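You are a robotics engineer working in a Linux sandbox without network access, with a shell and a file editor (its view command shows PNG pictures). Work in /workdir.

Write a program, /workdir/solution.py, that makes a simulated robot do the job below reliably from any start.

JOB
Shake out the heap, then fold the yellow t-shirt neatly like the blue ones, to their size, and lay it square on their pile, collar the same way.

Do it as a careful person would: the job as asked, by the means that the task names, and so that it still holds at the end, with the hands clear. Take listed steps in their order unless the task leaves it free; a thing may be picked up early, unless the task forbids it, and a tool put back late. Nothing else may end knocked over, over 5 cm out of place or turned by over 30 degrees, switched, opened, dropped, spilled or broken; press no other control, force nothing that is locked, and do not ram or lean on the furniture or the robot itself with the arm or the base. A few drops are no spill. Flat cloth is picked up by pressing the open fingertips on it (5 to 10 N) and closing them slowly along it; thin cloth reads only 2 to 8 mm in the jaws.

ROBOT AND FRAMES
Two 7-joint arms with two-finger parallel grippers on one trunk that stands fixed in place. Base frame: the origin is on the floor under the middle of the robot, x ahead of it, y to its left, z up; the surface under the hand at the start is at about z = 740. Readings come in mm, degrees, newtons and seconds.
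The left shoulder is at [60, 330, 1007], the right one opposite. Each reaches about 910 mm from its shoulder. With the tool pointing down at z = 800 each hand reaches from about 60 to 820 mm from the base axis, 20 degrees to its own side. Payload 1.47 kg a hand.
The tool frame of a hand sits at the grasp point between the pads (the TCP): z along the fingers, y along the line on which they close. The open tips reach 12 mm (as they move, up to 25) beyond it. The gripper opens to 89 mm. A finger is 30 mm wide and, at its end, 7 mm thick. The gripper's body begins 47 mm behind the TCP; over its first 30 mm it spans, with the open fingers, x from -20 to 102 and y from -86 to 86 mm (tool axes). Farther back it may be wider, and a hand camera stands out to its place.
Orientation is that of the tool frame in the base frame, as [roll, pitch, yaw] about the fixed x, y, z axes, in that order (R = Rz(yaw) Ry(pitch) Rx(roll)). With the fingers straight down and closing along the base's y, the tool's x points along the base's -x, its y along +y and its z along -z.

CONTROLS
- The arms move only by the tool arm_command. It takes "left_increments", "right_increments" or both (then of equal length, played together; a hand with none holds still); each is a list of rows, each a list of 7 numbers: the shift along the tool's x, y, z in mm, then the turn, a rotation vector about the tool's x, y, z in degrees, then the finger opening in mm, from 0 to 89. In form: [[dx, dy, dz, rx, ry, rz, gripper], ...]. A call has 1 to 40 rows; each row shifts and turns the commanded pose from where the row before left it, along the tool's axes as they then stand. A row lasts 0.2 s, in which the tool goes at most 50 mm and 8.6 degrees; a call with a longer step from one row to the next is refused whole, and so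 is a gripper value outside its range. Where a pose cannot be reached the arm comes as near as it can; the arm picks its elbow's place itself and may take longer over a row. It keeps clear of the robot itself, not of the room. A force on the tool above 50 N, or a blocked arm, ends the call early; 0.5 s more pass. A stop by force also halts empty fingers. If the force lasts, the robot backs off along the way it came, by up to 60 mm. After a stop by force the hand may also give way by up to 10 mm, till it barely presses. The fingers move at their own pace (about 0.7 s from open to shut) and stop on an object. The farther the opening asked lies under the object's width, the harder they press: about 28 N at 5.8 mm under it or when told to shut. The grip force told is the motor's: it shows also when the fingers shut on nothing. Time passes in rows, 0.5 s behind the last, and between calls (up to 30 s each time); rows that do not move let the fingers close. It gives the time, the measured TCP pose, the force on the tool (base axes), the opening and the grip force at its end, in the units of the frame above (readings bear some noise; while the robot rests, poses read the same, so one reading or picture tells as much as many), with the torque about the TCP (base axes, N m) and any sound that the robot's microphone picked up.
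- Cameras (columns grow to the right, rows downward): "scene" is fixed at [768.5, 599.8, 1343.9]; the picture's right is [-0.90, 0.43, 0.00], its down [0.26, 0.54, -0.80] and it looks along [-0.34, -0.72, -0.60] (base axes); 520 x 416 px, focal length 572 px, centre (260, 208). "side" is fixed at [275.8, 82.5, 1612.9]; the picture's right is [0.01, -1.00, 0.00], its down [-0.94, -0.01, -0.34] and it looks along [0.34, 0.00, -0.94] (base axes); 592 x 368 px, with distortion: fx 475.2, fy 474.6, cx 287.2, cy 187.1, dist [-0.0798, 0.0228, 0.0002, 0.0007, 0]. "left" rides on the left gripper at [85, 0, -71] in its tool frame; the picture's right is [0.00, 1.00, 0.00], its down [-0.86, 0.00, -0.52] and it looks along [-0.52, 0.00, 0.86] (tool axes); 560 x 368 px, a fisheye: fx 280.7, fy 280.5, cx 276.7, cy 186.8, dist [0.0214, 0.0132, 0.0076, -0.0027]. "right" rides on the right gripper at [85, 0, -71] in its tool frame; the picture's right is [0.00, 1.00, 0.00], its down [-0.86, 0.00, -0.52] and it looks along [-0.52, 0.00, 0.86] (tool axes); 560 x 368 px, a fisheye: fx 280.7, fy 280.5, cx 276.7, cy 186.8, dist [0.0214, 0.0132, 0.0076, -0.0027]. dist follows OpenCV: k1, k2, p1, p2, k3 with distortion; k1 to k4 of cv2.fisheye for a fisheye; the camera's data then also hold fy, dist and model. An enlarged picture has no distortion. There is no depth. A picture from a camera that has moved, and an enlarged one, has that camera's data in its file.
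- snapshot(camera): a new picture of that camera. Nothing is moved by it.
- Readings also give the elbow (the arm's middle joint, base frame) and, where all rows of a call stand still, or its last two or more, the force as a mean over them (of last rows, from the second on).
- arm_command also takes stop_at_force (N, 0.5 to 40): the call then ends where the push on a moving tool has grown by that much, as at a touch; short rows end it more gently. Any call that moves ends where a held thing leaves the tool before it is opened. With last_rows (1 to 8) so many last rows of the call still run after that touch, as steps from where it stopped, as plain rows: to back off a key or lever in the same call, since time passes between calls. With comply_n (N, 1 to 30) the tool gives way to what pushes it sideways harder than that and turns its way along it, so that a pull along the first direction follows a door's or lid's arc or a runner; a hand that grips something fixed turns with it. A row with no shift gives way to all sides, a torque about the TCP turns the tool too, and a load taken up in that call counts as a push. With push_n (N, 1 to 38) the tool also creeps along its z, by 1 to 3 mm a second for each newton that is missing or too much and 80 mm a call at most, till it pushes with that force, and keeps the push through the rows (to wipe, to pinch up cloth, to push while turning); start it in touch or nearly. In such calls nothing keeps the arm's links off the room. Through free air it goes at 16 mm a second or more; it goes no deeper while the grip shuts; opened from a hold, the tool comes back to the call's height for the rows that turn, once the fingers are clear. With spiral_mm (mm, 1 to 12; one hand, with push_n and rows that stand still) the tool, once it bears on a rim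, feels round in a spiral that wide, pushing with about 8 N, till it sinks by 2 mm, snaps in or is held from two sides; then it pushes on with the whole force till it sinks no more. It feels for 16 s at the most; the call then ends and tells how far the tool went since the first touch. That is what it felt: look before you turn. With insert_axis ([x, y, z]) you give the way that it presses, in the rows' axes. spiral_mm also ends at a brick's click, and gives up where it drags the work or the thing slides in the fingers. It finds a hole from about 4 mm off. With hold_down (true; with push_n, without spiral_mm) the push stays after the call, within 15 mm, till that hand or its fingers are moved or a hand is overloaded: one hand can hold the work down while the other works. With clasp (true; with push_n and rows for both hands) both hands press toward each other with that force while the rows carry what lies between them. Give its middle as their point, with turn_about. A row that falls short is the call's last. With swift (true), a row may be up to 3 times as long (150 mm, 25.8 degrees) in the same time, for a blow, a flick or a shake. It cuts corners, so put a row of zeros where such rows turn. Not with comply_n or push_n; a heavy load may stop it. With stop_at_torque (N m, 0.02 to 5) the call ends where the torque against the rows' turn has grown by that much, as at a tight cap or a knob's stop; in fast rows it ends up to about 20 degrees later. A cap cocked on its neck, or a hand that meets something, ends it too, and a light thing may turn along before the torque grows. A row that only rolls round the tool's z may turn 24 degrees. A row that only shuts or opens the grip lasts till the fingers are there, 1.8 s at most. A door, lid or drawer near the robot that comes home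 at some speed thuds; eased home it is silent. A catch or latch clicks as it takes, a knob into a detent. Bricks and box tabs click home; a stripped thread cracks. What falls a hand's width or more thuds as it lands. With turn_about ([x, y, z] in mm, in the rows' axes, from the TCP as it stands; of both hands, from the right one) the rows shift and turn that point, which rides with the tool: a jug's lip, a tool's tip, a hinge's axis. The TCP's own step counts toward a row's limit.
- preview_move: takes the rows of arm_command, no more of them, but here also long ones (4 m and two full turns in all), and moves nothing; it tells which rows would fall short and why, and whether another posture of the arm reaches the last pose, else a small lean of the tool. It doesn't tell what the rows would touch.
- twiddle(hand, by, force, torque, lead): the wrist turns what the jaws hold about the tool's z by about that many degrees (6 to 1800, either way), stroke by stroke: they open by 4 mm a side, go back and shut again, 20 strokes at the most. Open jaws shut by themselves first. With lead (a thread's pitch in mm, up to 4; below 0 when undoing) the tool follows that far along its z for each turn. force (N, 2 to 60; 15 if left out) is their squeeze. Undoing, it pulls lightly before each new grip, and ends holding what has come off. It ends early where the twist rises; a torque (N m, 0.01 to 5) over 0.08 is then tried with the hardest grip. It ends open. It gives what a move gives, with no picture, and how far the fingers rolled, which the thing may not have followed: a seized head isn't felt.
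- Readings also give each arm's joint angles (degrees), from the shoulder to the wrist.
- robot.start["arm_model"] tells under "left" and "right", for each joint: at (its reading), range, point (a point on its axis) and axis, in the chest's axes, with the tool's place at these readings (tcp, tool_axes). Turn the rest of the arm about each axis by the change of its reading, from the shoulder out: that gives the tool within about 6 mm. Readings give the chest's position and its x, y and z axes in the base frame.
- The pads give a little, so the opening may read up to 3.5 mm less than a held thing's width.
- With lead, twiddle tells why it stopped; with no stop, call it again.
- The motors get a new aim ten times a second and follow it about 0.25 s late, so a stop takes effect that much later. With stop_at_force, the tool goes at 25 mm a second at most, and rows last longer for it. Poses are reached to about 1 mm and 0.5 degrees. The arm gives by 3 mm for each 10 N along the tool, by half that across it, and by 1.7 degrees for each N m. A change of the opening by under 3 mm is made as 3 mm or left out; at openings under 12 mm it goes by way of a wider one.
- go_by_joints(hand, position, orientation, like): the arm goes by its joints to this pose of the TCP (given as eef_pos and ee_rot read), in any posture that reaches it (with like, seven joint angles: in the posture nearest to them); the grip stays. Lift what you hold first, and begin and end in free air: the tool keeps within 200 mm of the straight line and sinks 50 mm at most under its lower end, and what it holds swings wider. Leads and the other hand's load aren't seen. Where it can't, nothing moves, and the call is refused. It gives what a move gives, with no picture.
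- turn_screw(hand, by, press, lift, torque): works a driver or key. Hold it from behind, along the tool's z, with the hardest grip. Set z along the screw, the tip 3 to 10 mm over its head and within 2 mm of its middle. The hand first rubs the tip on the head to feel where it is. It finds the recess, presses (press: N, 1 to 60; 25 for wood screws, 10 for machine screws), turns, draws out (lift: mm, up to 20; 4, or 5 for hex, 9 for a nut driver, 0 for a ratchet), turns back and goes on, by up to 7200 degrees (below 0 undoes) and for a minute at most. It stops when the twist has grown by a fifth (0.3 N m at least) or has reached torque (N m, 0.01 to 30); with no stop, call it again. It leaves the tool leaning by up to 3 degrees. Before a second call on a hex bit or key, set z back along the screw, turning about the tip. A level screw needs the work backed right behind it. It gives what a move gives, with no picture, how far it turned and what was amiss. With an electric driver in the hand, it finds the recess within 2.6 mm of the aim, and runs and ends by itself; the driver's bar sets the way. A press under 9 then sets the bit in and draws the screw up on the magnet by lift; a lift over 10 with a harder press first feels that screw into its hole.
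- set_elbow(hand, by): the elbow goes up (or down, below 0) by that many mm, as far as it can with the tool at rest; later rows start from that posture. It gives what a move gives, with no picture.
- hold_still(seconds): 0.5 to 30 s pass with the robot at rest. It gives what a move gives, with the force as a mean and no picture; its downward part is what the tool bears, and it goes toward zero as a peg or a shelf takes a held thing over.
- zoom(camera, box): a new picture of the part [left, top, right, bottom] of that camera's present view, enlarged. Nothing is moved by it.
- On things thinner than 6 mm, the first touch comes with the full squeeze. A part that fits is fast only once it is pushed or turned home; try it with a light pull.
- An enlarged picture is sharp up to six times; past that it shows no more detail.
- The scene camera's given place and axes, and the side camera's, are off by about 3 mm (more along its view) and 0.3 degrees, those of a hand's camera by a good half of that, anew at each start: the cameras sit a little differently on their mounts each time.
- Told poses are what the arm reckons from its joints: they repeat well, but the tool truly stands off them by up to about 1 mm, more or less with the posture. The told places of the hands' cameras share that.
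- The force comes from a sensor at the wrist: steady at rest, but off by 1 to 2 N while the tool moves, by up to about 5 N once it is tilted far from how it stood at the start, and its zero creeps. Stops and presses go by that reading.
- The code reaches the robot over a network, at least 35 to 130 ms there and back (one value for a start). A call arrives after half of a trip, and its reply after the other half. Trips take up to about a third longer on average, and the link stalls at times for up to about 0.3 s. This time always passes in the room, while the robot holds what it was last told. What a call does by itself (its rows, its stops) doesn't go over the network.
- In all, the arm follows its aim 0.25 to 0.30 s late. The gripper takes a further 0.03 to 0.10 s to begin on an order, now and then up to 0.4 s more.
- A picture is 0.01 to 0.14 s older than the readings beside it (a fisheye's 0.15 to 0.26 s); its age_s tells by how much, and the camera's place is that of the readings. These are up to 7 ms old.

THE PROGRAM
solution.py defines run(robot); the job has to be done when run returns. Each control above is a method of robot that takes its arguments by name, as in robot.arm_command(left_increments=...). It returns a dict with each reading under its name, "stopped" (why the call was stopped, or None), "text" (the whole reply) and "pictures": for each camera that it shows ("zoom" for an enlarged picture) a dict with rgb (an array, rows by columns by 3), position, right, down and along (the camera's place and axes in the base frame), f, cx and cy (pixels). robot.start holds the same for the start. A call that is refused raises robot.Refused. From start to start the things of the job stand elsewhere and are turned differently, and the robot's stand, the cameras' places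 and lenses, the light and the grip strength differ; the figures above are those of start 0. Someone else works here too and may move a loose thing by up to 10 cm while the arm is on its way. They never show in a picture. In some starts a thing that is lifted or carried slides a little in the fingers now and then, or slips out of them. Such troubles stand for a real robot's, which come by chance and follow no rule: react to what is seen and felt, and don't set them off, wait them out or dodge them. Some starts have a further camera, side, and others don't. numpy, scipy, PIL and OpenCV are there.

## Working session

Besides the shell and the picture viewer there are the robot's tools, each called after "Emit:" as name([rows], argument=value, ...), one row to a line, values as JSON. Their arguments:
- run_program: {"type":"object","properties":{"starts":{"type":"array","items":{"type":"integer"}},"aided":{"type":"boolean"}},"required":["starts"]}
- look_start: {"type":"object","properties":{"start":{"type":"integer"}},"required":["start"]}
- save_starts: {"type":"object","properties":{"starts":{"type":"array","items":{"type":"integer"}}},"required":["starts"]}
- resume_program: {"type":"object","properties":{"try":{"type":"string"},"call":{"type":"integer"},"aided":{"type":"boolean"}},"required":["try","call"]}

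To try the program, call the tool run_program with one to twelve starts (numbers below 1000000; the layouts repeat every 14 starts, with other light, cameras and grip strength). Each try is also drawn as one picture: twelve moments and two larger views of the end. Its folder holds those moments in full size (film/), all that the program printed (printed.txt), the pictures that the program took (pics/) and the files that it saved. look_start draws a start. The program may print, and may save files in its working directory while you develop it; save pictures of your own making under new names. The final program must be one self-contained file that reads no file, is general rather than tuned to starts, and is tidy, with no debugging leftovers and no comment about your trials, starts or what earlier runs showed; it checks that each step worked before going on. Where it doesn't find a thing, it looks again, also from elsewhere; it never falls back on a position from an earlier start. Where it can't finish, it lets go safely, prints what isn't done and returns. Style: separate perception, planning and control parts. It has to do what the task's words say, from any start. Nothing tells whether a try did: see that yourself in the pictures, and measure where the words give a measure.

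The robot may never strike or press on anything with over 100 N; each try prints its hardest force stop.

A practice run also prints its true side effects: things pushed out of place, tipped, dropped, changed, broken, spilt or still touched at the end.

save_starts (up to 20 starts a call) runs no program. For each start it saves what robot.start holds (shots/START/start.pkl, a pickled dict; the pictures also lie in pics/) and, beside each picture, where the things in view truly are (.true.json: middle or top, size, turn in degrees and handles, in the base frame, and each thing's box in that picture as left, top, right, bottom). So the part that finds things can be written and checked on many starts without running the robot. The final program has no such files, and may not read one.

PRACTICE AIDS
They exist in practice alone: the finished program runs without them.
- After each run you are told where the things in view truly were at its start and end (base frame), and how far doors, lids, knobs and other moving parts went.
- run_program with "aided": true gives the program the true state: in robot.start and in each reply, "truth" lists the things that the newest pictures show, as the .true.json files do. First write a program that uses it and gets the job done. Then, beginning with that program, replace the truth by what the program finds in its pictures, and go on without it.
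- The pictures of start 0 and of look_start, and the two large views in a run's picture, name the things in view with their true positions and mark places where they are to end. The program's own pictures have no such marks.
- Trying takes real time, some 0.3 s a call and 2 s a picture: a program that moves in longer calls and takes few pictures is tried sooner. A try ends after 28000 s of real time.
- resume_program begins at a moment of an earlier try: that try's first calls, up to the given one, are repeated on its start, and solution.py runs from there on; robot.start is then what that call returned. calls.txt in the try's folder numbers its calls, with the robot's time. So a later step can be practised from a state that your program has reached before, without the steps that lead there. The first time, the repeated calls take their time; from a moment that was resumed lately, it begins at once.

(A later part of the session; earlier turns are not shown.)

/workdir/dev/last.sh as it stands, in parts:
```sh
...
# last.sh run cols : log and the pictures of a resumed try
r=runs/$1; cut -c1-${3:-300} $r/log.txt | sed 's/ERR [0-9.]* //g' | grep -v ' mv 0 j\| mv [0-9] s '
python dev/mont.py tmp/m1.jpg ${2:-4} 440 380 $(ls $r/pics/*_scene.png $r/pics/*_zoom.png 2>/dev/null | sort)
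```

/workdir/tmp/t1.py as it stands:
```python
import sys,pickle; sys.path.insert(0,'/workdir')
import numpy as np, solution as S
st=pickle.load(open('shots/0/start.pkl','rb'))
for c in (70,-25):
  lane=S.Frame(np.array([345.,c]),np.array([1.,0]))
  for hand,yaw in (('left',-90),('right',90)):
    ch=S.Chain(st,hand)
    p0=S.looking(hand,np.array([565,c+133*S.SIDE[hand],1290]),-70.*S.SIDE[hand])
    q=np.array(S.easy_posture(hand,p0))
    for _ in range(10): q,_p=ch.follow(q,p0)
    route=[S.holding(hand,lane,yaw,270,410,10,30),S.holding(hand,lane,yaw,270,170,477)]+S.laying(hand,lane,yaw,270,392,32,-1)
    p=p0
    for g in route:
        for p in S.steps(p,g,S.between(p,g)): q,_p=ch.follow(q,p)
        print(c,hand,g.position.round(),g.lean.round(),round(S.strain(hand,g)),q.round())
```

```bash
cd /workdir; cat dev/trace.py dev/trace2.py dev/widths.py dev/stages.py dev/mont.py dev/build.py; ls runs/023_start28
```

```text
# python dev/trace.py run starts: own corners in the shirt's frame at the stages
import sys,re,json,numpy as np
def num(s): return json.loads(s)
for s in sys.argv[2:]:
    L=open(f'/workdir/runs/{sys.argv[1]}_start{s}/log.txt').read().split('\n'); last=None; out=[]; up=None
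    for l in L:
        m=re.search(r'\| (\[\[.*?\]\]) (\[.*?\]) ([\d.]+) (\d+)',l)
        if m and ' mv ' in l: last=(np.array(num(m[1]),float),np.array(num(m[2]),float),int(m[4]))
        tag=None
        if 'STATE' in l:
            m=re.search(r'up (\S+) (\[.*?\])',l); up=float(m[1]); out=[]; tag='flat'
        if ' SIDE ' in l: tag='side'
        if ' NEAT ' in l:
            m=re.search(r'NEAT (\[.*?\]) (\S+)',l); up=float(m[2]); tag='pack'
        if tag:
            c,n,top=last
            if tag=='side': up=np.degrees(np.arctan2(*(n[:2]-c[:2,:2].mean(0))[::-1])) if len(out)==2 else up
            U=np.array([np.cos(np.radians(up)),np.sin(np.radians(up))]); A=np.array([-U[1],U[0]])
            loc=(c[:,:2]-n[:2])@np.array([A,U]).T
            out.append(f"{tag} hem {loc[0,0]:4.0f},{loc[0,1]:4.0f} {loc[1,0]:4.0f},{loc[1,1]:4.0f} cuff {loc[2,0]:4.0f},{loc[2,1]:4.0f} {loc[3,0]:4.0f},{loc[3,1]:4.0f} top {top-740}")
    print('==',s); print('\n'.join(out[:4]+out[-1:]))
import sys,re,json,numpy as np
for s in sys.argv[2:]:
    L=open(f'/workdir/runs/{sys.argv[1]}_start{s}/log.txt').read().split('\n')
    i0=max(i for i,l in enumerate(L) if 'STATE' in l); i1=min(i for i,l in enumerate(L) if ' NEAT ' in l and i>i0)
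    print('==',s,L[i0][L[i0].index(' up '):]); on=False; n=0
    for l in L[i0:i1]:
        if ' PLAN ' in l: print('   ',l[14:150]); on=True; n=0
        m=re.search(r'L (\[.*?\]) y.*? g (\S+) F.* R (\[.*?\]) y.*? g (\S+) F.*\| (\[\[.*?\]\]) (\[.*?\]) ([\d.]+) (\d+)',l)
        if m and on and n<4:
            n+=1; print(l[:7],'L',m[1],m[2],'R',m[3],m[4],'|',m[5],m[6])
import sys,re
sys.argv,args=sys.argv[:1],sys.argv[1:]
exec(open('/workdir/dev/t1.py').read().split("if __name__")[0])
def prof(chart,mask,box,vs):
    u,v=box.frame.local(chart.xy[mask]).T
    return ' '.join(f"{u[abs(v-x)<4].min():.0f}:{u[abs(v-x)<4].max():.0f}({np.ptp(u[abs(v-x)<4]):.0f})" for x in vs)
for s in args[1:]:
    d=f'/workdir/runs/{args[0]}_start{s}'
    log=open(d+'/log.txt').read()
    ups=[float(m) for m in re.findall(r'NEAT \[.*?\] (\S+)',log)]
    P=sorted(glob.glob(d+'/pics/*_left.png')+glob.glob(d+'/pics/*_right.png'))
    pairs=[(a,b) for a,b in zip(P,P[1:]) if a.endswith('left.png') and b.endswith('right.png') and int(b.split('/')[-1][:3])==int(a.split('/')[-1][:3])+1]
    print('==',s)
    for a,b in pairs[-2:-1]:
        c=Chart([view(a),view(b)],8); m=c.shirt(); bx=box_of(c,m,toward(ups[0])); print(' strip',round(bx.length),prof(c,m,bx,(-190,-100,-20,60,150)))
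    Z=[z for z in sorted(glob.glob(d+'/pics/*_zoom.png'))]
    zs=[]
    for f in Z:
        im=cv2.imread(f); h,w=im.shape[:2]; c=im[h//2-30:h//2+30,w//2-30:w//2+30].reshape(-1,3).mean(0)
        if c[2]>1.6*c[0]+10: zs.append(f)
    for f,h,up in ((zs[0],14,ups[0]),(zs[-2],62,ups[-1])):
        n=int(f.split('/')[-1][:3]); c=Chart([view(f'{d}/pics/{n-1:03d}_left.png')],h); m=c.shirt(); bx=box_of(c,m,toward(up)); print(' pack ',round(bx.length),prof(c,m,bx,(-85,-40,0,35,65)))
# python dev/stages.py run starts... : per start: flat, side1, side2 charts + packet zooms
import sys,glob,re,json,cv2,numpy as np
sys.argv,args=sys.argv[:1],sys.argv[1:]
exec(open('/workdir/dev/t1.py').read().split("if __name__")[0])
run=args[0]; rows=[]
for s in args[1:]:
    d=f'/workdir/runs/{run}_start{s}'
    ims=[]
    fs=sorted(glob.glob(d+'/d*_side.jpg'))[-2:]; fl=sorted(glob.glob(d+'/d*_laid.jpg'))[-1:]
    for f in fl+fs:
        im=cv2.imread(f); ims.append(cv2.resize(im[100:380,270:550],(330,330)))
    zs=[]
    for f in sorted(glob.glob(d+'/pics/*_zoom.png')):
        im=cv2.imread(f); h,w=im.shape[:2]; c=im[h//2-30:h//2+30,w//2-30:w//2+30].reshape(-1,3).mean(0)
        if c[2]>1.6*c[0]+10: zs.append(im)
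    zs=[zs[0],zs[-3],zs[-2]] if len(zs)>3 else zs[:3]
    for im in zs:
        h,w=im.shape[:2]; r=int(min(h,w)*0.42); ims.append(cv2.resize(im[h//2-r:h//2+r,w//2-r:w//2+r],(330,330),interpolation=cv2.INTER_AREA))
    while len(ims)<6: ims.append(np.zeros((330,330,3),np.uint8))
    cv2.putText(ims[0],s,(5,25),0,0.8,(255,255,255),2)
    rows.append(np.hstack(ims))
cv2.imwrite('/workdir/tmp/m1.jpg',np.vstack(rows),[1,90])
import sys,cv2,numpy as np,os
def mont(files,out,cols=3,W=560,H=420):
    ims=[]
    for f in files:
        im=cv2.imread(f) if isinstance(f,str) else f
        h,w=im.shape[:2]; sc=min(W/w,H/h)
        im=cv2.resize(im,None,fx=sc,fy=sc,interpolation=cv2.INTER_AREA if sc<1 else cv2.INTER_CUBIC)
        o=np.zeros((H,W,3),np.uint8); o[:im.shape[0],:im.shape[1]]=im[:H,:W]
        if isinstance(f,str): cv2.putText(o,'/'.join(f.split('/')[-3::2])[-36:],(5,15),0,0.45,(255,255,255),1)
        ims.append(o)
    while len(ims)%cols: ims.append(np.zeros((H,W,3),np.uint8))
    cv2.imwrite(out,np.vstack([np.hstack(ims[i:i+cols]) for i in range(0,len(ims),cols)]),[cv2.IMWRITE_JPEG_QUALITY,90])
if __name__=='__main__':
    a=sys.argv
    mont(a[5:],a[1],int(a[2]),int(a[3]),int(a[4]))
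import sys,re
parts=[p for p in sys.argv[1:] if not p.startswith('-')]
final='-final' in sys.argv
src=''.join(open(p).read() for p in parts)
if final: src=''.join(l for l in src.splitlines(True) if '# dbg' not in l)
else: src+=open('/workdir/src/z_debug.py').read()
out=[a[3:] for a in sys.argv if a.startswith('-o=')]
compile(src,'solution.py','exec')
open(out[0] if out else '/workdir/solution.py','w').write(src)
calls.txt
d01_pile.jpg
d02_pile.jpg
d03_laid.jpg
d04_tip.jpg
d05_tip.jpg
d06_tip.jpg
d07_laid.jpg
d08_laid.jpg
d09_side.jpg
d10_side.jpg
d11_laid.jpg
d12_tip.jpg
d13_tip.jpg
d14_tip.jpg
d15_laid.jpg
d16_tip.jpg
d17_tip.jpg
d18_tip.jpg
d19_laid.jpg
d20_tip.jpg
d21_tip.jpg
d22_tip.jpg
d23_after.jpg
d24_after.jpg
d25_pile.jpg
film
film.png
joints.txt
log.txt
pics
printed.txt
solution.py
```

```bash
cd /workdir; python - <<'E'
import glob,cv2,numpy as np
rows=[]
for s in (28,29,31,36,37,41):
    fs=sorted(glob.glob(f'runs/023_start{s}/d*_side.jpg'))
    n=int(fs[0].split('/d')[-1][:2])
    fl=glob.glob(f'runs/023_start{s}/d{n-1:02d}_*.jpg')
    ims=[cv2.resize(cv2.imread(f)[100:380,270:550],(336,336)) for f in fl+fs[:2]]
    cv2.putText(ims[0],str(s),(5,25),0,0.8,(255,255,255),2)
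    rows.append(np.hstack(ims))
cv2.imwrite('tmp/m1.jpg',np.vstack([np.hstack(rows[i:i+2]) for i in (0,2,4)]),[1,90])
E
for s in 28 29 31 36 37 41; do echo == $s; grep -B1 -E " SIDE " runs/023_start$s/log.txt | grep mv | sed 's/.*|//' | cut -c1-200; done
```

```text
== 28
 [[362,177,756],[351,-18,742],[661,26,741],[695,234,748]] [764,-6,742] 0.72 773 C [[362,177],[344,-66],[752,-65],[695,234]]
 [[354,26,742],[353,-16,742],[659,31,741],[683,-11,752]] [768,-5,742] 0.46 780 C [[354,92],[361,-72],[782,-52],[750,90]]
== 29
 [[355,22,742],[372,-145,742],[683,-158,747],[688,-26,741]] [776,1,742] 0.71 764 C [[352,88],[368,-150],[733,-179],[762,95]]
 [[351,16,742],[375,-38,742],[673,21,761],[678,27,756]] [771,3,742] 0.49 768 C [[349,86],[357,-80],[765,-86],[758,100]]
== 31
 [[344,166,750],[350,-15,741],[685,60,741],[676,249,743]] [763,19,751] 0.74 765 C [[344,166],[354,-72],[762,-60],[686,243]]
 [[346,38,742],[350,2,741],[681,66,741],[682,-12,745]] [762,17,748] 0.51 765 C [[345,97],[348,-67],[759,-70],[748,103]]
== 36
 [[345,170,755],[346,-8,742],[688,49,742],[680,248,748]] [757,0,745] 0.73 762 C [[336,-56],[745,-91],[680,248],[343,170]]
 [[334,53,742],[341,3,741],[679,52,741],[660,-26,745]] [746,-2,752] 0.51 766 C [[337,-55],[738,-93],[747,77],[335,105]]
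 [[353,170,742],[362,-2,742],[694,55,741],[695,189,741]] [775,26,742] 0.73 760 C [[353,170],[355,-62],[768,-70],[721,218]]
 [[348,72,742],[359,4,742],[691,58,741],[677,-6,745]] [773,25,742] 0.52 766 C [[354,116],[350,-58],[765,-72],[764,112]]
== 37
 [[359,179,750],[362,-5,742],[709,62,747],[686,144,741]] [780,32,742] 0.7 761 C [[359,179],[362,-68],[765,-69],[737,201]]
 [[356,56,742],[359,5,742],[712,69,741],[697,-1,745]] [778,28,742] 0.51 768 C [[363,111],[357,-61],[765,-71],[769,114]]
== 41
 [[365,126,750],[367,-47,741],[709,32,741],[670,208,747]] [783,-6,742] 0.72 764 C [[363,131],[374,-107],[775,-103],[739,161]]
 [[365,7,742],[368,-37,741],[709,39,741],[695,-37,756]] [781,-4,742] 0.49 767 C [[366,64],[370,-102],[775,-101],[768,82]]
 [[365,128,751],[369,-27,741],[687,13,741],[679,204,747]] [784,-15,742] 0.72 763 C [[365,128],[365,-105],[779,-102],[738,160]]
 [[369,7,742],[365,-31,741],[683,16,741],[702,-39,750]] [782,-16,742] 0.5 764 C [[359,60],[362,-104],[778,-102],[765,79]]
```

View /workdir/tmp/m1.jpg

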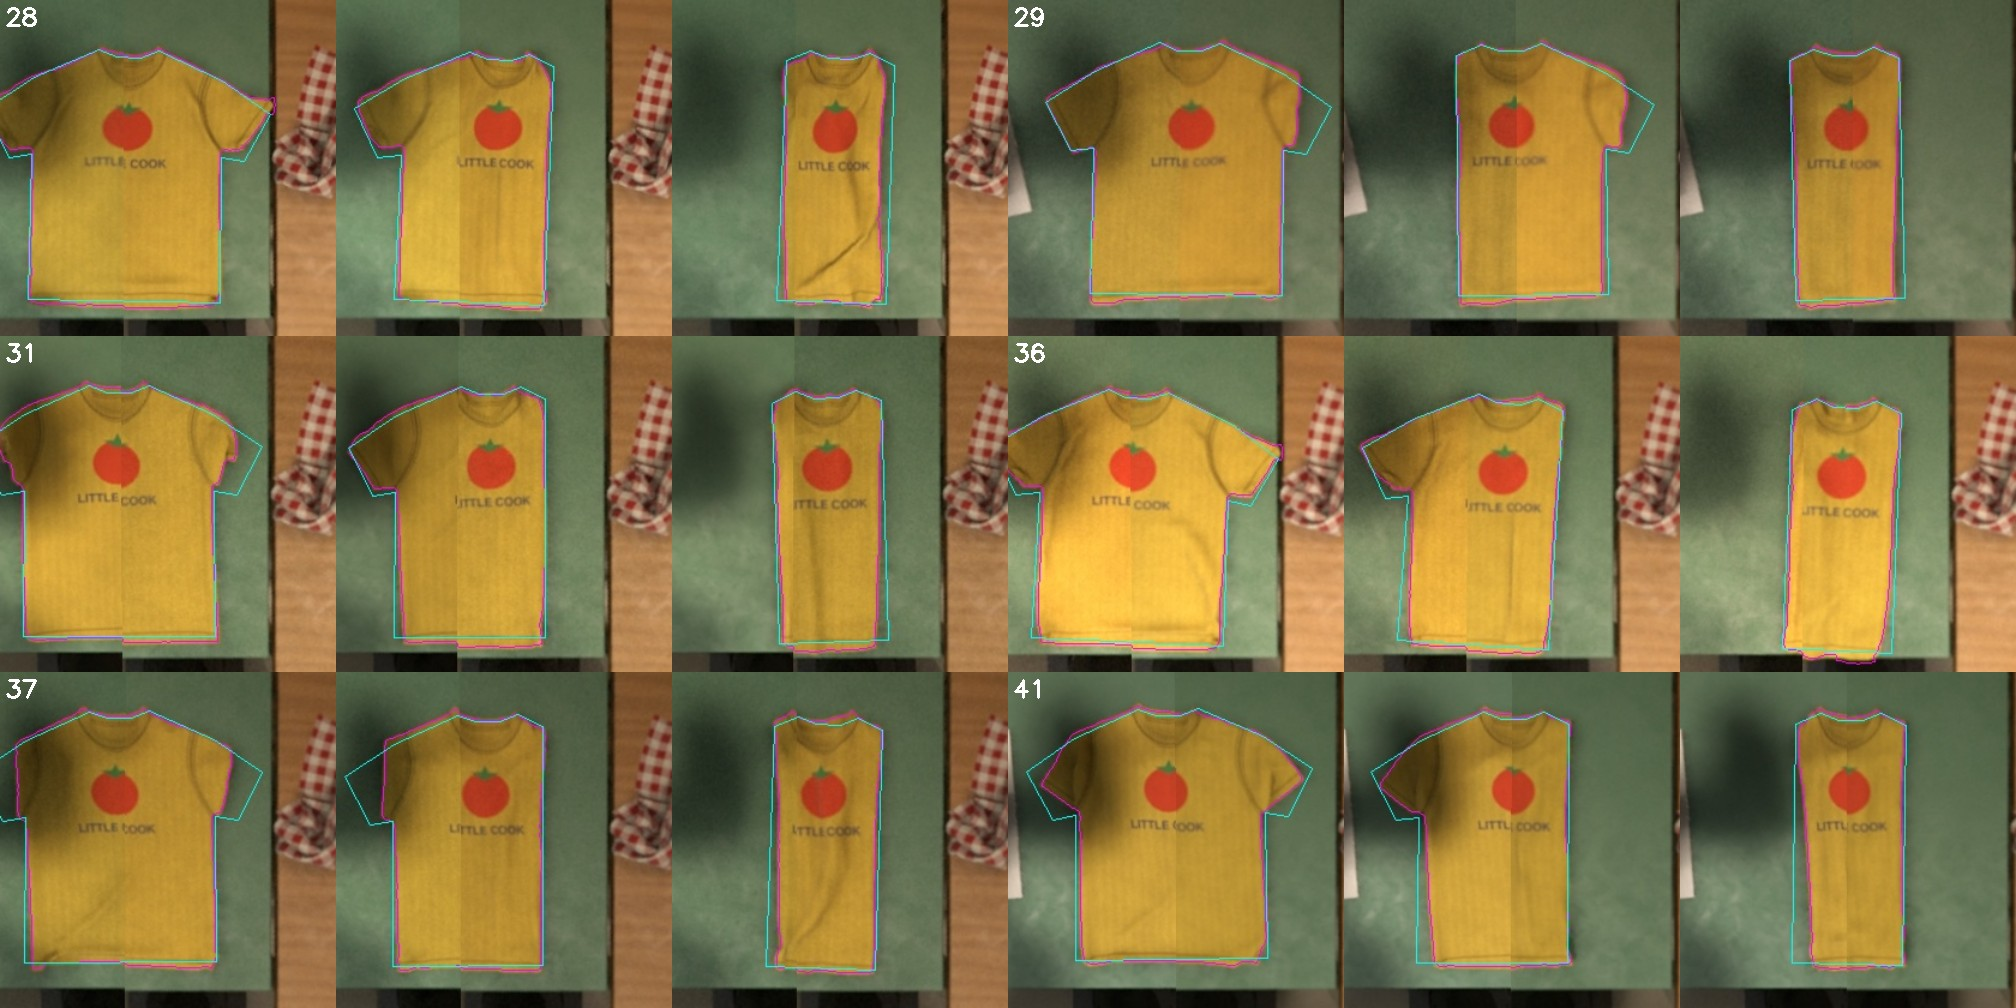

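```bash
cd /workdir; python dev/stages.py 023 32 33 34 35 36 38 40; python dev/trace.py 023 32 33 34 35 36 38 40; python dev/widths.py 023 33 35 38 40; for s in 32 33 34 35 36 38 40; do grep -B3 " STACK " runs/023_start$s/log.txt | grep mv | tail -1| sed 's/.*|//' | cut -c1-260; grep -o "BLUE.*" runs/023_start$s/log.txt | sed -n '1p;$p'; done
```

```text
== 32
flat hem  159,-424 -161,-433 cuff -177, -94  152, -89 top 26
side hem  154,-422  -26,-418 cuff   29, -82  155, -90 top 26
side hem   19,-416  -19,-416 cuff   31, -91  -19,-102 top 28
pack hem   26,-115  -13,-112 cuff   19, -74  -19, -91 top 43
pack hem   40, -19  -30, -19 cuff    8, -69  -23, -89 top 82
== 33
flat hem  135,-422 -170,-419 cuff -158,-101  162,-118 top 32
side hem  134,-425  -44,-411 cuff   33, -73  185,-120 top 28
side hem   38,-424  -38,-411 cuff   38, -71  -25, -90 top 29
pack hem   53, -85  -39, -85 cuff   23, -59  -33, -85 top 38
pack hem   52, -31  -60, -25 cuff   28, -58  -29, -94 top 78
== 34
flat hem  160,-429 -153,-415 cuff -143, -43  188,-116 top 27
side hem   27,-422 -159,-411 cuff -172, -44  -16, -98 top 23
side hem   25,-425  -25,-410 cuff  -49, -79  -34, -95 top 28
pack hem   31,-111  -18,-108 cuff  -39, -66  -23, -66 top 41
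pack hem   48, -16  -20, -28 cuff  -34, -62  -19, -66 top 81
== 35
flat hem  153,-431 -163,-424 cuff -153, -81  235, -91 top 23
side hem   33,-432 -174,-416 cuff -157, -77  -22,-101 top 23
side hem   27,-430  -27,-409 cuff    1, -81  -25,-103 top 28
pack hem   37,-114  -22, -98 cuff   16, -74  -16, -71 top 39
pack hem   35, -35  -33, -39 cuff   19, -74  -20, -69 top 78
== 36
flat hem  136,-422 -166,-421 cuff -209, -84  145, -79 top 32
side hem  141,-423  -31,-413 cuff   28, -81  162, -81 top 20
side hem   34,-426  -34,-413 cuff   30, -83  -34, -95 top 26
pack hem   36,-126  -44,-110 cuff   22, -69  -38, -85 top 39
pack hem   48, -31  -39, -38 cuff   29, -54  -37, -86 top 79
== 38
flat hem  161,-417 -158,-425 cuff -202,-109  182, -71 top 31
side hem    8,-416 -159,-419 cuff -225,-107  -54, -77 top 25
side hem   35,-415  -35,-423 cuff   26, -87  -51, -77 top 25
pack hem   20,-102  -48,-105 cuff   38, -84  -31, -61 top 39
pack hem   11, -36  -75, -34 cuff   31, -94  -40, -66 top 81
== 40
flat hem  142,-426 -147,-414 cuff -178,-108  231, -86 top 30
side hem  145,-418  -27,-408 cuff   -2, -84  230, -79 top 23
side hem   39,-424  -39,-412 cuff   -3, -85  -37, -84 top 32
pack hem   45,-126  -33,-104 cuff   -6, -78  -41, -78 top 41
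pack hem   53, -29  -34, -40 cuff  -10, -63  -41, -77 top 78
== 33
 strip 429 -84:84(168) -83:85(168) -82:84(166) -83:85(168) -85:85(170)
 pack  228 -94:90(184) -97:91(188) -99:95(194) -98:102(200) -100:86(186)
 pack  229 -87:92(179) -89:96(184) -93:100(193) -98:101(199) -100:101(202)
== 35
 strip 430 -88:85(172) -87:87(174) -89:88(176) -87:85(172) -90:90(180)
 pack  230 -97:92(189) -98:92(190) -100:98(199) -98:100(199) -99:98(197)
 pack  230 -88:91(179) -94:94(188) -99:97(196) -102:100(202) -102:101(203)
== 38
 strip 426 -86:85(171) -81:83(164) -80:83(163) -81:82(163) -86:84(171)
 pack  227 -82:97(178) -91:94(185) -102:99(201) -88:101(189) -88:101(189)
 pack  230 -83:93(176) -92:95(187) -99:99(199) -102:102(205) -104:104(208)
== 40
 strip 427 -83:87(170) -87:85(173) -86:86(172) -84:83(167) -87:86(173)
 pack  224 -96:95(191) -96:95(191) -94:97(191) -95:94(189) -91:93(183)
 pack  221 -90:92(182) -91:91(182) -90:94(184) -97:97(193) -98:98(195)
BLUE [[562,430,-26]]
BLUE [[562,430,-26],[571,434,-28]]
BLUE [[624,468,-22]]
BLUE [[622,472,-22],[633,475,-24],[633,473,-23]]
BLUE [[550,471,17],[559,483,14]]
BLUE [[544,472,17],[556,483,14],[551,479,16]]
BLUE [[570,446,16]]
BLUE [[571,446,15],[581,458,12]]
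BLUE [[548,568,-5],[558,566,-8],[554,572,-7]]
BLUE [[540,570,-5],[552,568,-8],[550,573,-6]]
BLUE [[649,329,28]]
BLUE [[646,328,28],[653,332,25],[650,335,26]]
BLUE [[581,487,11],[592,499,8],[586,493,9]]
BLUE [[574,486,10],[587,499,8]]
```

View /workdir/tmp/m1.jpg

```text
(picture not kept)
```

```bash
cd /workdir; for s in 28 29 31 36 37 41; do echo "== $s"; grep -E "STATE|SETBACK|stretched" runs/023_start$s/log.txt | cut -c1-210; done;  for s in 32 33 34 35 36 38 40; do awk '/ STACK /{print l} / mv /{l=$0}' runs/023_start$s/log.txt | sed 's/.*|//' | cut -c1-260; done
```

```text
== 28
  83.1   923s stretched 484 6.35 0.1
 102.8  1113s STATE shake merit 0.55 shoulders [0,0] hem 1 sides 1 collar 0 creased 300 front False up -178 [696,106] area 102360
 118.6  1200s stretched 289 1.65 0.05
 137.2  1306s STATE hem merit 0.83 shoulders [1,1] hem 1 sides 1 collar 1 creased 148 front True up -0.96 [357,72] area 142512
 189.5  1569s SETBACK a side's fold came out crooked
 193.9  1578s STATE other merit 0.26 shoulders [0,0.38] hem 0 sides 0 collar 0.5 creased 2452 front True up 0 [354,91] area 66308
 250.4  2162s stretched 453 4.1 0.1
 269.2  2337s STATE shake merit 0.25 shoulders [0.5,0] hem 0.33 sides 0 collar 0 creased 9968 front False up -125 [507,229] area 76088
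 322.5  3078s stretched 450 2.85 -0.1
 339.9  3233s STATE shake merit 0.36 shoulders [0.88,0] hem 0.17 sides 0 collar 0 creased 6280 front False up -115 [507,247] area 79784
 389.8  3636s stretched 452 1.7 0
 401.9  3727s SETBACK the shirt does not come to lie flat
== 29
  73.9   660s stretched 494 2.55 0
  91.6   842s STATE shake merit 0.43 shoulders [1,1] hem 0 sides 0 collar 1 creased 3412 front True up -51 [261,137] area 81188
 104.0  1054s stretched 247 3.4 0.25
 121.6  1228s STATE shoulders merit 0.44 shoulders [0,0.12] hem 1 sides 0 collar 0 creased 2380 front True up 12.6 [374,4.76] area 112616
 135.9  1311s stretched 281 1.3 -0.25
 152.4  1400s STATE hem merit 0.79 shoulders [1,1] hem 0.64 sides 1 collar 1 creased 0 front True up -0.9 [368,-17.97] area 139252
 207.0  1705s SETBACK a side's fold came out crooked
 211.3  1714s STATE other merit 0.23 shoulders [0,0] hem 0 sides 0 collar 0.5 creased 700 front True up -178 [772,-65] area 71872
 282.4  2623s stretched 473 1.9 -0.3
 300.3  2832s STATE shake merit 0.18 shoulders [0.62,1] hem 0 sides 0 collar 0.38 creased 0 front False up -8.38 [129,35] area 56408
 351.1  3389s stretched 511 6.15 0.1
 367.4  3514s STATE shake merit 0.32 shoulders [0,0] hem 0.5 sides 0 collar 0 creased 4208 front False up -139 [503,145] area 51196
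 418.6  4026s stretched 492 1.85 0.1
 429.4  4111s SETBACK the shirt does not come to lie flat
== 31
  79.4   803s stretched 477 3.8 0.35
  99.6   988s STATE shake merit 0.55 shoulders [0,0] hem 1 sides 1 collar 0 creased 24 front False up 179 [699,84] area 106968
 114.9  1089s stretched 285 1.2 0.3
 132.2  1186s STATE hem merit 0.71 shoulders [1,1] hem 0.36 sides 0.75 collar 1 creased 2420 front True up -2.76 [358,76] area 139792
 145.5  1276s stretched 253 1.7 0.15
 161.5  1367s STATE shoulders merit 0.67 shoulders [1,1] hem 0.27 sides 0.92 collar 1 creased 316 front True up -2.55 [351,86] area 135456
 175.9  1452s stretched 294 1.4 0.3
 190.5  1542s STATE hem merit 0.69 shoulders [1,1] hem 1 sides 1 collar 1 creased 0 front True up 0.03 [359,80] area 138024
 242.6  1796s SETBACK a side's fold came out crooked
 246.9  1804s STATE other merit 0.19 shoulders [0,0] hem 0 sides 0 collar 0.38 creased 844 front True up 179 [758,90] area 71816
 308.5  2639s stretched 436 3.75 0.55
 325.5  2860s STATE shake merit 0.18 shoulders [0,0.25] hem 0 sides 0 collar 0.69 creased 2816 front False up 30 [234,-47] area 72908
 383.0  3484s stretched 470 3.35 0.2
 402.0  3593s STATE shake merit 0.23 shoulders [0,0] hem 0 sides 0 collar 0 creased 4492 front False up 120 [528,-52] area 69688
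 453.1  4130s stretched 478 2.95 0.2
 464.5  4209s SETBACK the shirt does not come to lie flat
== 36
  71.0   777s stretched 461 2.2 0.1
  90.6   963s STATE shake merit 0.53 shoulders [0,0] hem 1 sides 1 collar 0 creased 52 front False up -178 [702,86] area 109732
 106.7  1078s stretched 267 2.05 0.25
 121.4  1169s STATE hem merit 0.77 shoulders [1,1] hem 0.82 sides 1 collar 1 creased 216 front True up -2.7 [349,81] area 139972
 175.5  1454s SETBACK a side's fold came out crooked
 180.1  1462s STATE other merit 0.23 shoulders [0,0] hem 0 sides 0 collar 0.56 creased 516 front True up 176 [745,71] area 72364
 239.5  2092s stretched 493 3.4 0.1
 258.8  2270s STATE shake merit 0.52 shoulders [1,1] hem 0 sides 0 collar 1 creased 800 front True up 37 [278,-30] area 87572
 272.6  2388s stretched 253 2.55 0.35
 286.9  2544s STATE shoulders merit 0.55 shoulders [0.88,1] hem 0.27 sides 0.25 collar 1 creased 28 front True up 1.53 [343,68] area 124352
 302.6  2689s stretched 275 0.95 0
 320.5  2831s STATE hem merit 0.58 shoulders [1,1] hem 0.36 sides 1 collar 1 creased 20 front True up -0.07 [362,69] area 131732
 334.2  2978s stretched 259 0.65 0.1
 350.5  3104s STATE shoulders merit 0.72 shoulders [1,1] hem 1 sides 1 collar 1 creased 804 front True up 1.11 [351,58] area 133668
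 364.0  3188s stretched 274 1.6 -0.1
 378.4  3264s STATE hem merit 0.61 shoulders [1,1] hem 1 sides 1 collar 1 creased 76 front True up -0.47 [368,86] area 134168
== 37
  77.1   811s stretched 421 3.05 0.15
  94.2  1012s STATE shake merit 0.22 shoulders [0,0] hem 0.09 sides 0 collar 0 creased 4328 front False up -128 [519,181] area 61720
 147.0  1512s stretched 483 3.25 0.65
 167.2  1658s STATE shake merit 0.39 shoulders [1,1] hem 0 sides 0 collar 1 creased 484 front False up 49 [263,-66] area 76808
 183.8  1787s stretched 289 0.65 0.05
 199.7  1889s STATE shoulders merit 0.55 shoulders [0.38,0.88] hem 1 sides 0.5 collar 0.19 creased 1076 front True up -13.29 [388,86] area 123244
 213.2  1977s stretched 279 2.85 0.5
 228.3  2081s STATE hem merit 0.66 shoulders [1,1] hem 0.91 sides 1 collar 1 creased 156 front True up 0.28 [375,78] area 131648
 282.3  2400s SETBACK a side's fold came out crooked
 286.9  2409s STATE other merit 0.23 shoulders [0.12,0] hem 0 sides 0 collar 0.56 creased 788 front True up -0.07 [363,-58] area 69984
 343.9  3171s stretched 497 1.8 0.35
 365.0  3310s STATE shake merit 0.56 shoulders [1,1] hem 0 sides 0 collar 1 creased 0 front True up -38 [297,206] area 97880
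 378.3  3397s stretched 248 2.45 0.45
 394.8  3487s STATE shoulders merit 0.69 shoulders [1,1] hem 1 sides 1 collar 1 creased 116 front True up -4.04 [357,87] area 132876
 407.4  3543s stretched 268 2.85 0.55
 415.2  3595s SETBACK the shirt does not come to lie flat
== 41
  81.2   795s stretched 495 2.85 0.25
  98.0   945s STATE shake merit 0.56 shoulders [1,1] hem 0 sides 0 collar 1 creased 792 front True up 41 [308,-146] area 91992
 109.1  1032s stretched 247 1.95 0.25
 126.5  1131s STATE shoulders merit 0.55 shoulders [1,1] hem 0.18 sides 0 collar 1 creased 24 front True up -2.47 [358,17.84] area 127296
 140.3  1211s stretched 262 1.7 0.1
 156.4  1292s STATE hem merit 0.68 shoulders [1,1] hem 0.92 sides 1 collar 1 creased 4 front True up 0.8 [379,5.51] area 134412
 208.7  1549s SETBACK a side's fold came out crooked
 214.0  1558s STATE other merit 0.23 shoulders [0,0] hem 0 sides 0 collar 0.56 creased 44 front True up 2.73 [372,-103] area 68560
 270.9  2179s stretched 490 2 0.05
 289.6  2335s STATE shake merit 0.59 shoulders [1,1] hem 0 sides 0 collar 1 creased 340 front True up 38 [304,-132] area 94268
 302.3  2469s stretched 251 1.8 0.1
 317.6  2611s STATE shoulders merit 0.55 shoulders [0.88,1] hem 0.18 sides 0 collar 1 creased 200 front True up -0.11 [358,13.97] area 124332
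 331.4  2733s stretched 245 1.7 0.05
 346.7  2846s STATE hem merit 0.54 shoulders [1,1] hem 0.27 sides 1 collar 1 creased 0 front True up -1.51 [377,5.17] area 129636
 358.9  2982s stretched 256 1.65 0
 373.8  3082s STATE shoulders merit 0.66 shoulders [1,1] hem 1 sides 1 collar 1 creased 0 front True up 3.07 [356,-19.73] area 132648
 388.9  3175s stretched 277 2.25 0
 404.9  3255s STATE hem merit 0.64 shoulders [1,1] hem 0.67 sides 1 collar 1 creased 0 front True up 1.15 [378,2.7] area 135600
 458.5  3500s SETBACK a side's fold came out crooked
 [[658,438,803],[629,374,798],[599,430,801],[568,409,804]] [659,394,791] 0.29 822 C [[426,405],[607,302],[684,480],[498,550]]
 [[715,496,797],[680,389,796],[681,483,795],[627,443,799]] [725,436,791] 0.3 818 C [[492,430],[676,344],[743,516],[552,600]]
 [[620,533,794],[628,464,800],[599,441,799],[591,454,799]] [649,491,791] 0.29 821 C [[419,522],[464,355],[670,409],[600,596]]
 [[632,498,799],[644,431,797],[598,473,806],[612,436,795]] [674,472,791] 0.31 818 C [[436,498],[479,330],[690,374],[628,571]]
 [[624,611,798],[607,526,798],[599,595,797],[559,533,803]] [649,560,791] 0.29 819 C [[420,492],[628,456],[647,657],[441,669]]
 [[708,387,797],[749,312,794],[647,379,803],[704,328,795]] [745,394,788] 0.31 821 C [[509,365],[582,214],[777,307],[682,471]]
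 [[650,548,799],[650,460,796],[624,481,794],[614,449,807]] [685,499,791] 0.29 818 C [[462,565],[486,381],[688,413],[663,591]]
```

```bash
cd /workdir; python - <<'E'
import glob,cv2,numpy as np
rows=[]
for s in (28,29,31,36,37,41):
    fs=sorted(glob.glob(f'runs/023_start{s}/d*_laid.jpg'))
    ims=[cv2.resize(cv2.imread(f)[60:420,220:580],(240,240),interpolation=cv2.INTER_AREA) for f in fs[:8]]
    while len(ims)<8: ims.append(np.zeros((240,240,3),np.uint8))
    cv2.putText(ims[0],str(s),(5,25),0,0.8,(255,255,255),2)
    rows.append(np.hstack(ims))
cv2.imwrite('tmp/m1.jpg',np.vstack(rows),[1,90])
E
```

```text
(no output)
```

View /workdir/tmp/m1.jpg

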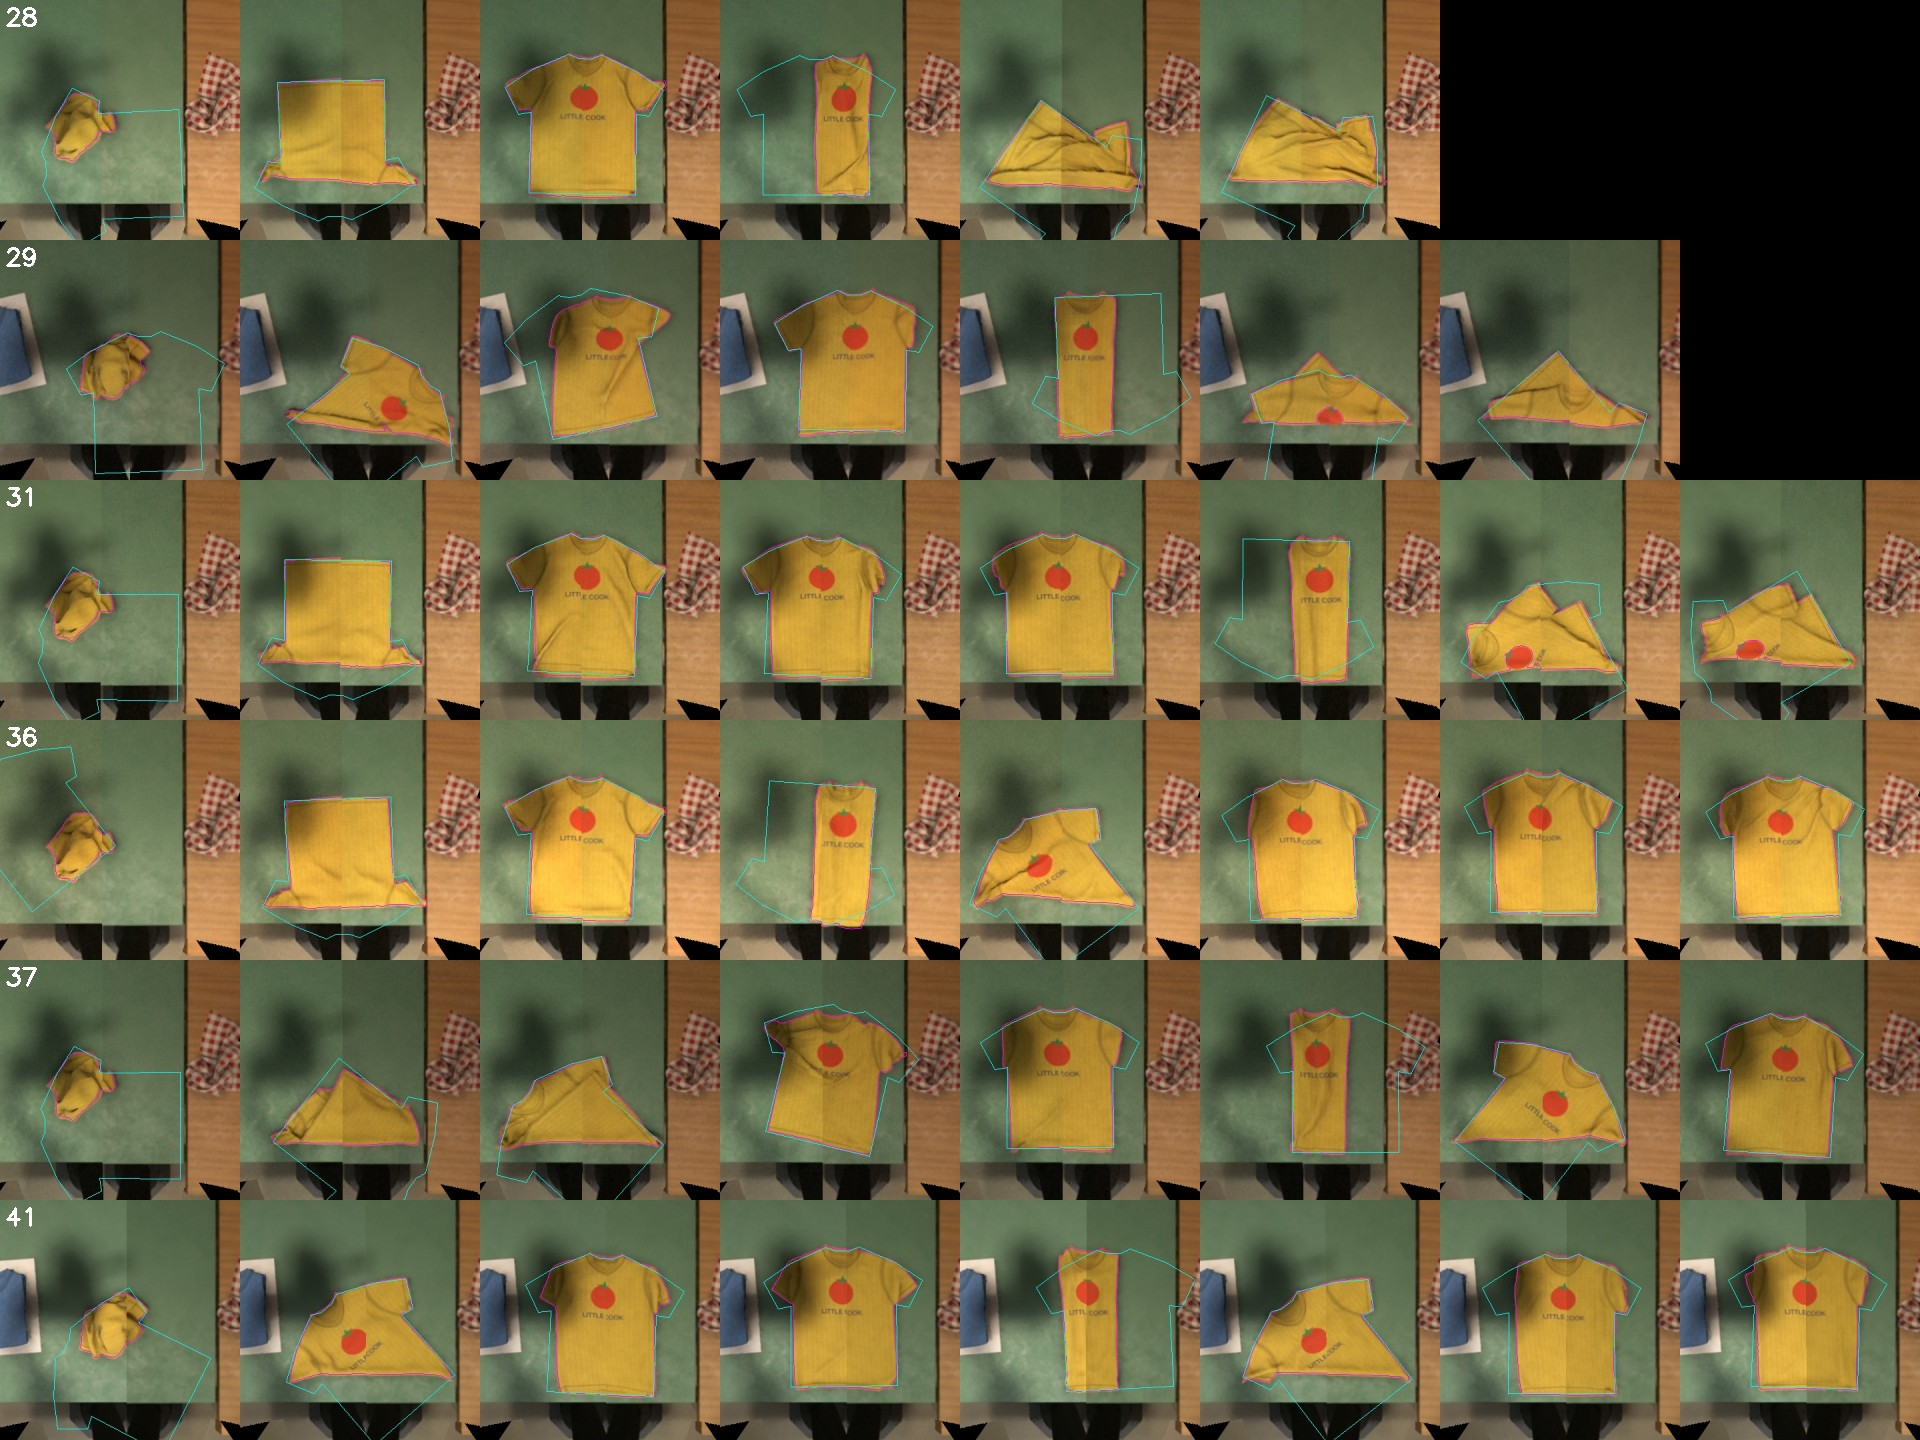

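```bash
cd /workdir; cat dev/t1.py | head -60; head -30 runs/023_start28/calls.txt; ls runs/023_start28/pics | head -20; cat dev/mock.py
```

```text
import sys,json,glob; sys.path.insert(0,'/workdir/dev')
exec(''.join(open('/workdir/src/'+p).read() for p in ('a_head.py','b_camera.py','b2_pattern.py','b3_box.py')))
from PIL import Image
def load(path):
    d=json.load(open(path[:-4]+'.json')); d['rgb']=np.array(Image.open(path).convert('RGB')); return d
def grip(d,gap=89):
    A=np.array([d['right'],d['down'],d['along']],float).T @ np.array([[0,1,0],[-.855,0,-.519],[-.519,0,.855]])
    p=np.array(d['position'])-A@[85,0,-71]; half=gap/2
    boxes = [((-18, 18), (s * (half - 3), s * (half + 16)), (-40, 27 - half / 3.6)) for s in (1, -1)]
    boxes += [((-20, 20), (s * (half - 12), s * 95), (-70, -22)) for s in (1, -1)]
    boxes += [((-25, 25), (-70, 70), (-75, -48))]
    return [p + np.array(np.meshgrid(*b)).reshape(3, -1).T @ A.T for b in boxes]
def view(path,gap=89):
    d=load(path); return View(d,grip(d,gap))
PILES=[(651,537,20),(610,383,15),(522,595,9),(589,570,12),(562,430,-26),(624,468,-22),(550,471,17),(570,446,16),(548,568,-5),(600,553,13),(649,329,28),(629,478,11),(581,487,11),(605,380,5)]
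def truth(n):
    out={}
    for f in glob.glob(f'/workdir/shots/{n}/**/*.true.json',recursive=True):
        d=json.load(open(f)); d=d['things'] if isinstance(d,dict) else d
        for t in d: out[t['name']+str(round(t['centre'][2]))]=t
    return out
if __name__=='__main__':
  for n in range(12):
    L=sorted(glob.glob(f'/workdir/runs/014_start{n}/pics/*_left.png')); R=sorted(glob.glob(f'/workdir/runs/014_start{n}/pics/*_right.png'))
    c=Chart([view(L[1]),view(R[1])])
    v=view(L[2]); top=Chart([v],42); m=top.blue(); b=box_of(top,m,[1,0],0.5); nt=b.frame.local(notch_of(top,m))
    base=Chart([v],8); bm=base.board(); bb=box_of(base,bm,b.frame.up)
    T=truth(n); tb=[t for k,t in T.items() if 'board' in k]
    print(n,c.table_corner(),'blue',(b.frame.origin-PILES[n][:2]).round(),round(heading(b.frame.up)-PILES[n][2],1),round(b.width),round(b.length),'notch',nt.round(),'board',round(bb.width),round(bb.length),(bb.frame.origin-tb[0]['centre'][:2]).round() if tb else '',round(heading(bb.frame.up)-tb[0]['yaw']-90,1) if tb else '', 'col',[np.median(x[bm&~base.blue()]).round(2) for x in (base.warm,base.yellow)])
1 2.5 s go_by_joints
2 5.0 s go_by_joints
3 6.1 s arm_command
4 6.2 s snapshot
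5 6.2 s snapshot
6 8.7 s go_by_joints
7 9.7 s arm_command
8 9.8 s snapshot
9 9.8 s zoom
10 11.8 s arm_command
11 15.3 s arm_command
12 16.4 s arm_command
13 18.7 s go_by_joints
14 19.6 s go_by_joints
15 20.7 s arm_command
16 20.7 s snapshot
17 20.8 s snapshot
18 23.2 s arm_command
19 24.6 s arm_command
20 26.1 s arm_command
21 30.1 s arm_command
22 36.5 s arm_command
23 38.6 s go_by_joints
24 39.6 s arm_command
25 39.7 s snapshot
26 41.0 s arm_command
27 42.5 s arm_command
28 50.9 s arm_command
29 52.3 s arm_command
30 54.5 s arm_command
000_left.json
000_left.png
000_right.json
000_right.png
000_scene.json
000_scene.png
000_side.json
000_side.png
005_left.json
005_left.png
006_right.json
006_right.png
009_left.json
009_left.png
010_zoom.json
010_zoom.png
019_left.json
019_left.png
020_right.json
020_right.png
"""Kinematic robot + a flat made-up world. usage: mock.py layouts [class]"""
import sys,os,shutil,time; sys.path.insert(0,'/workdir/dev'); sys.path.insert(0,'/workdir')
import numpy as np, cv2, fake, lib0, solution as S
from scipy.spatial.transform import Rotation as Rot
PILES=[(651,537,20),(610,383,15),(522,595,9),(589,570,12),(562,430,-26),(624,468,-22),(550,471,17),(570,446,16),(548,568,-5),(600,553,13),(649,329,28),(629,478,11),(581,487,11),(605,380,5)]
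F=lambda x,y,a:S.Frame(np.array([x,y],float),S.toward(a))
def folded(w,l): 
    h=np.array([(w/2,-l/2),(w/2,l/2-18),(50,l/2),(20,l/2-13)]); return np.vstack([h,h[::-1]*[-1,1]])
class World(fake.Fake):
    def __init__(s,n,cls):
        super().__init__(n); s.cls=cls; s.A=n in (0,2,3,8,9,11,12); s.blue=F(*PILES[n]); s.board=S.Frame(s.blue.origin+[6,4],s.blue.up)
        s.shirt=F(555,148 if s.A else 40,20); s.poly=np.array([(70,0),(30,30),(0,100),(-30,30),(-80,10),(-30,-30),(0,-110),(30,-30)],float); s.z=5; s.front=True; s.print=(0,0); s.folded=[]
    def render(s,pic,shape):
        pic['rgb']=np.zeros(shape+(3,),np.uint8); v=lib0.View(pic); im=np.zeros(shape+(3,),np.uint8); im[:]=(150,125,100)
        V=S.View(pic)
        def fill(xy,z,c):
            p,_=S.resample(np.array(xy,float),6.0); px=V.project(np.column_stack([p,np.full(len(p),740+z)])); cv2.fillPoly(im,[np.round(px*16).astype(np.int32)],c,cv2.LINE_AA,4)
        r=-172 if s.A else -272
        fill([(322,r),(1038,r),(1038,900),(322,900)],0,(95,115,85))
        fill(S.Box(s.board,240,280).corners(),8,(200,187,162)); fill(s.blue.world(folded(183,222)),36,(75,92,112))
        fill(s.shirt.world(s.poly),s.z,(205,160,45))
        if s.front: fill(s.shirt.world(np.array(s.print)+[36*S.toward(a) for a in range(0,360,30)]),s.z,(215,60,25))
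        pic['rgb']=im; return pic
    def arm_command(s,**k):
        if 'stop_at_force' in k:
            h='left' if 'left_increments' in k else 'right'; rows=k[h+'_increments']
            if np.abs(s.blue.local(s.p[h][:2])).max()<90:
                d=s.p[h][2]-815; n=int(np.ceil(d/40)); return dict(super().arm_command(**{h+'_increments':[[0,0,d/n,0,0,0,rows[-1][6]]]*n}),stopped='force')
        return dict(super().arm_command(**k),stopped=None)
def hook(name,effect):
    f=getattr(S,name)
    def g(*a,**k):
        r=f(*a,**k); effect(r,*a,**k); return r
    setattr(S,name,g)
W=None
def e_shake(r,arms,lane,*a): W.shirt=F(360,lane.origin[1],10); W.poly=S.pattern_of(); W.front=W.cls==1; W.print=(0,310)
def e_splan(r,match,hold,lane,foresee): W.next=(S.Frame(lane.world((0,10 if r[2][0]>0 else 425)),S.toward(S.heading(r[2])+2)),W.front if hold=='shoulders' and match.frame.up[0]>0 else True)
def e_spread(r,*a): W.shirt,W.front=W.next
def e_side(r,match,side,at,beyond,f): W.folded.append(side); W.next=(W.shirt.shifted((side*beyond,0)),S.pattern_of(W.folded,at),(0,310))
def e_half(r,strip,model,f): W.next=(W.shirt.shifted((0,205)),folded(188,230),(0,0))
def e_tuck(r,*a): W.shirt,W.poly,W.print=W.next; W.z=10
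def e_slidep(r,hand,start,frames,*a): W.next=S.Frame(frames[-1].origin+[3,-4],S.toward(S.heading(frames[-1].up)-3))
def e_slide(r,*a): W.shirt=W.next
def e_shovep(r,hand,board,d): W.d=d*board.frame.up
def e_shove(r,*a):
    W.blue=W.blue._replace(origin=W.blue.origin+W.d); W.board=W.board._replace(origin=W.board.origin+W.d)
    if W.z>40: W.shirt=W.shirt._replace(origin=W.shirt.origin+W.d)
for n,e in dict(shake_out=e_shake,spread_plan=e_splan,spread=e_spread,side_plan=e_side,half_plan=e_half,tuck=e_tuck,slide_poses=e_slidep,slide=e_slide,shove_poses=e_shovep,shove=e_shove).items(): hook(n,e)
_d=S.Job.draw_onto_pile
def draw(self,p):
    W.blue=W.blue.shifted((0,-25)); r=_d(self,p); W.shirt=W.blue.shifted((3,2)); W.z=62; return r
S.Job.draw_onto_pile=draw
_m=S.Arms.move
def move(self,legs,step=48.,turn=8.3,**o): o.pop('push_n',None); _m(self,legs,step,turn,**o)
S.Arms.move=move
for n in eval(sys.argv[1]):
    d=f'/workdir/tmp/mock{n}'; shutil.rmtree(d,ignore_errors=True); os.makedirs(d); os.chdir(d)
    W=World(n,int(sys.argv[2]) if len(sys.argv)>2 else 1+n%2); print('== layout',n,'class',W.cls); t=time.process_time(); S.run(W); print('t',W.r['t'],'cpu',round(time.process_time()-t))
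```

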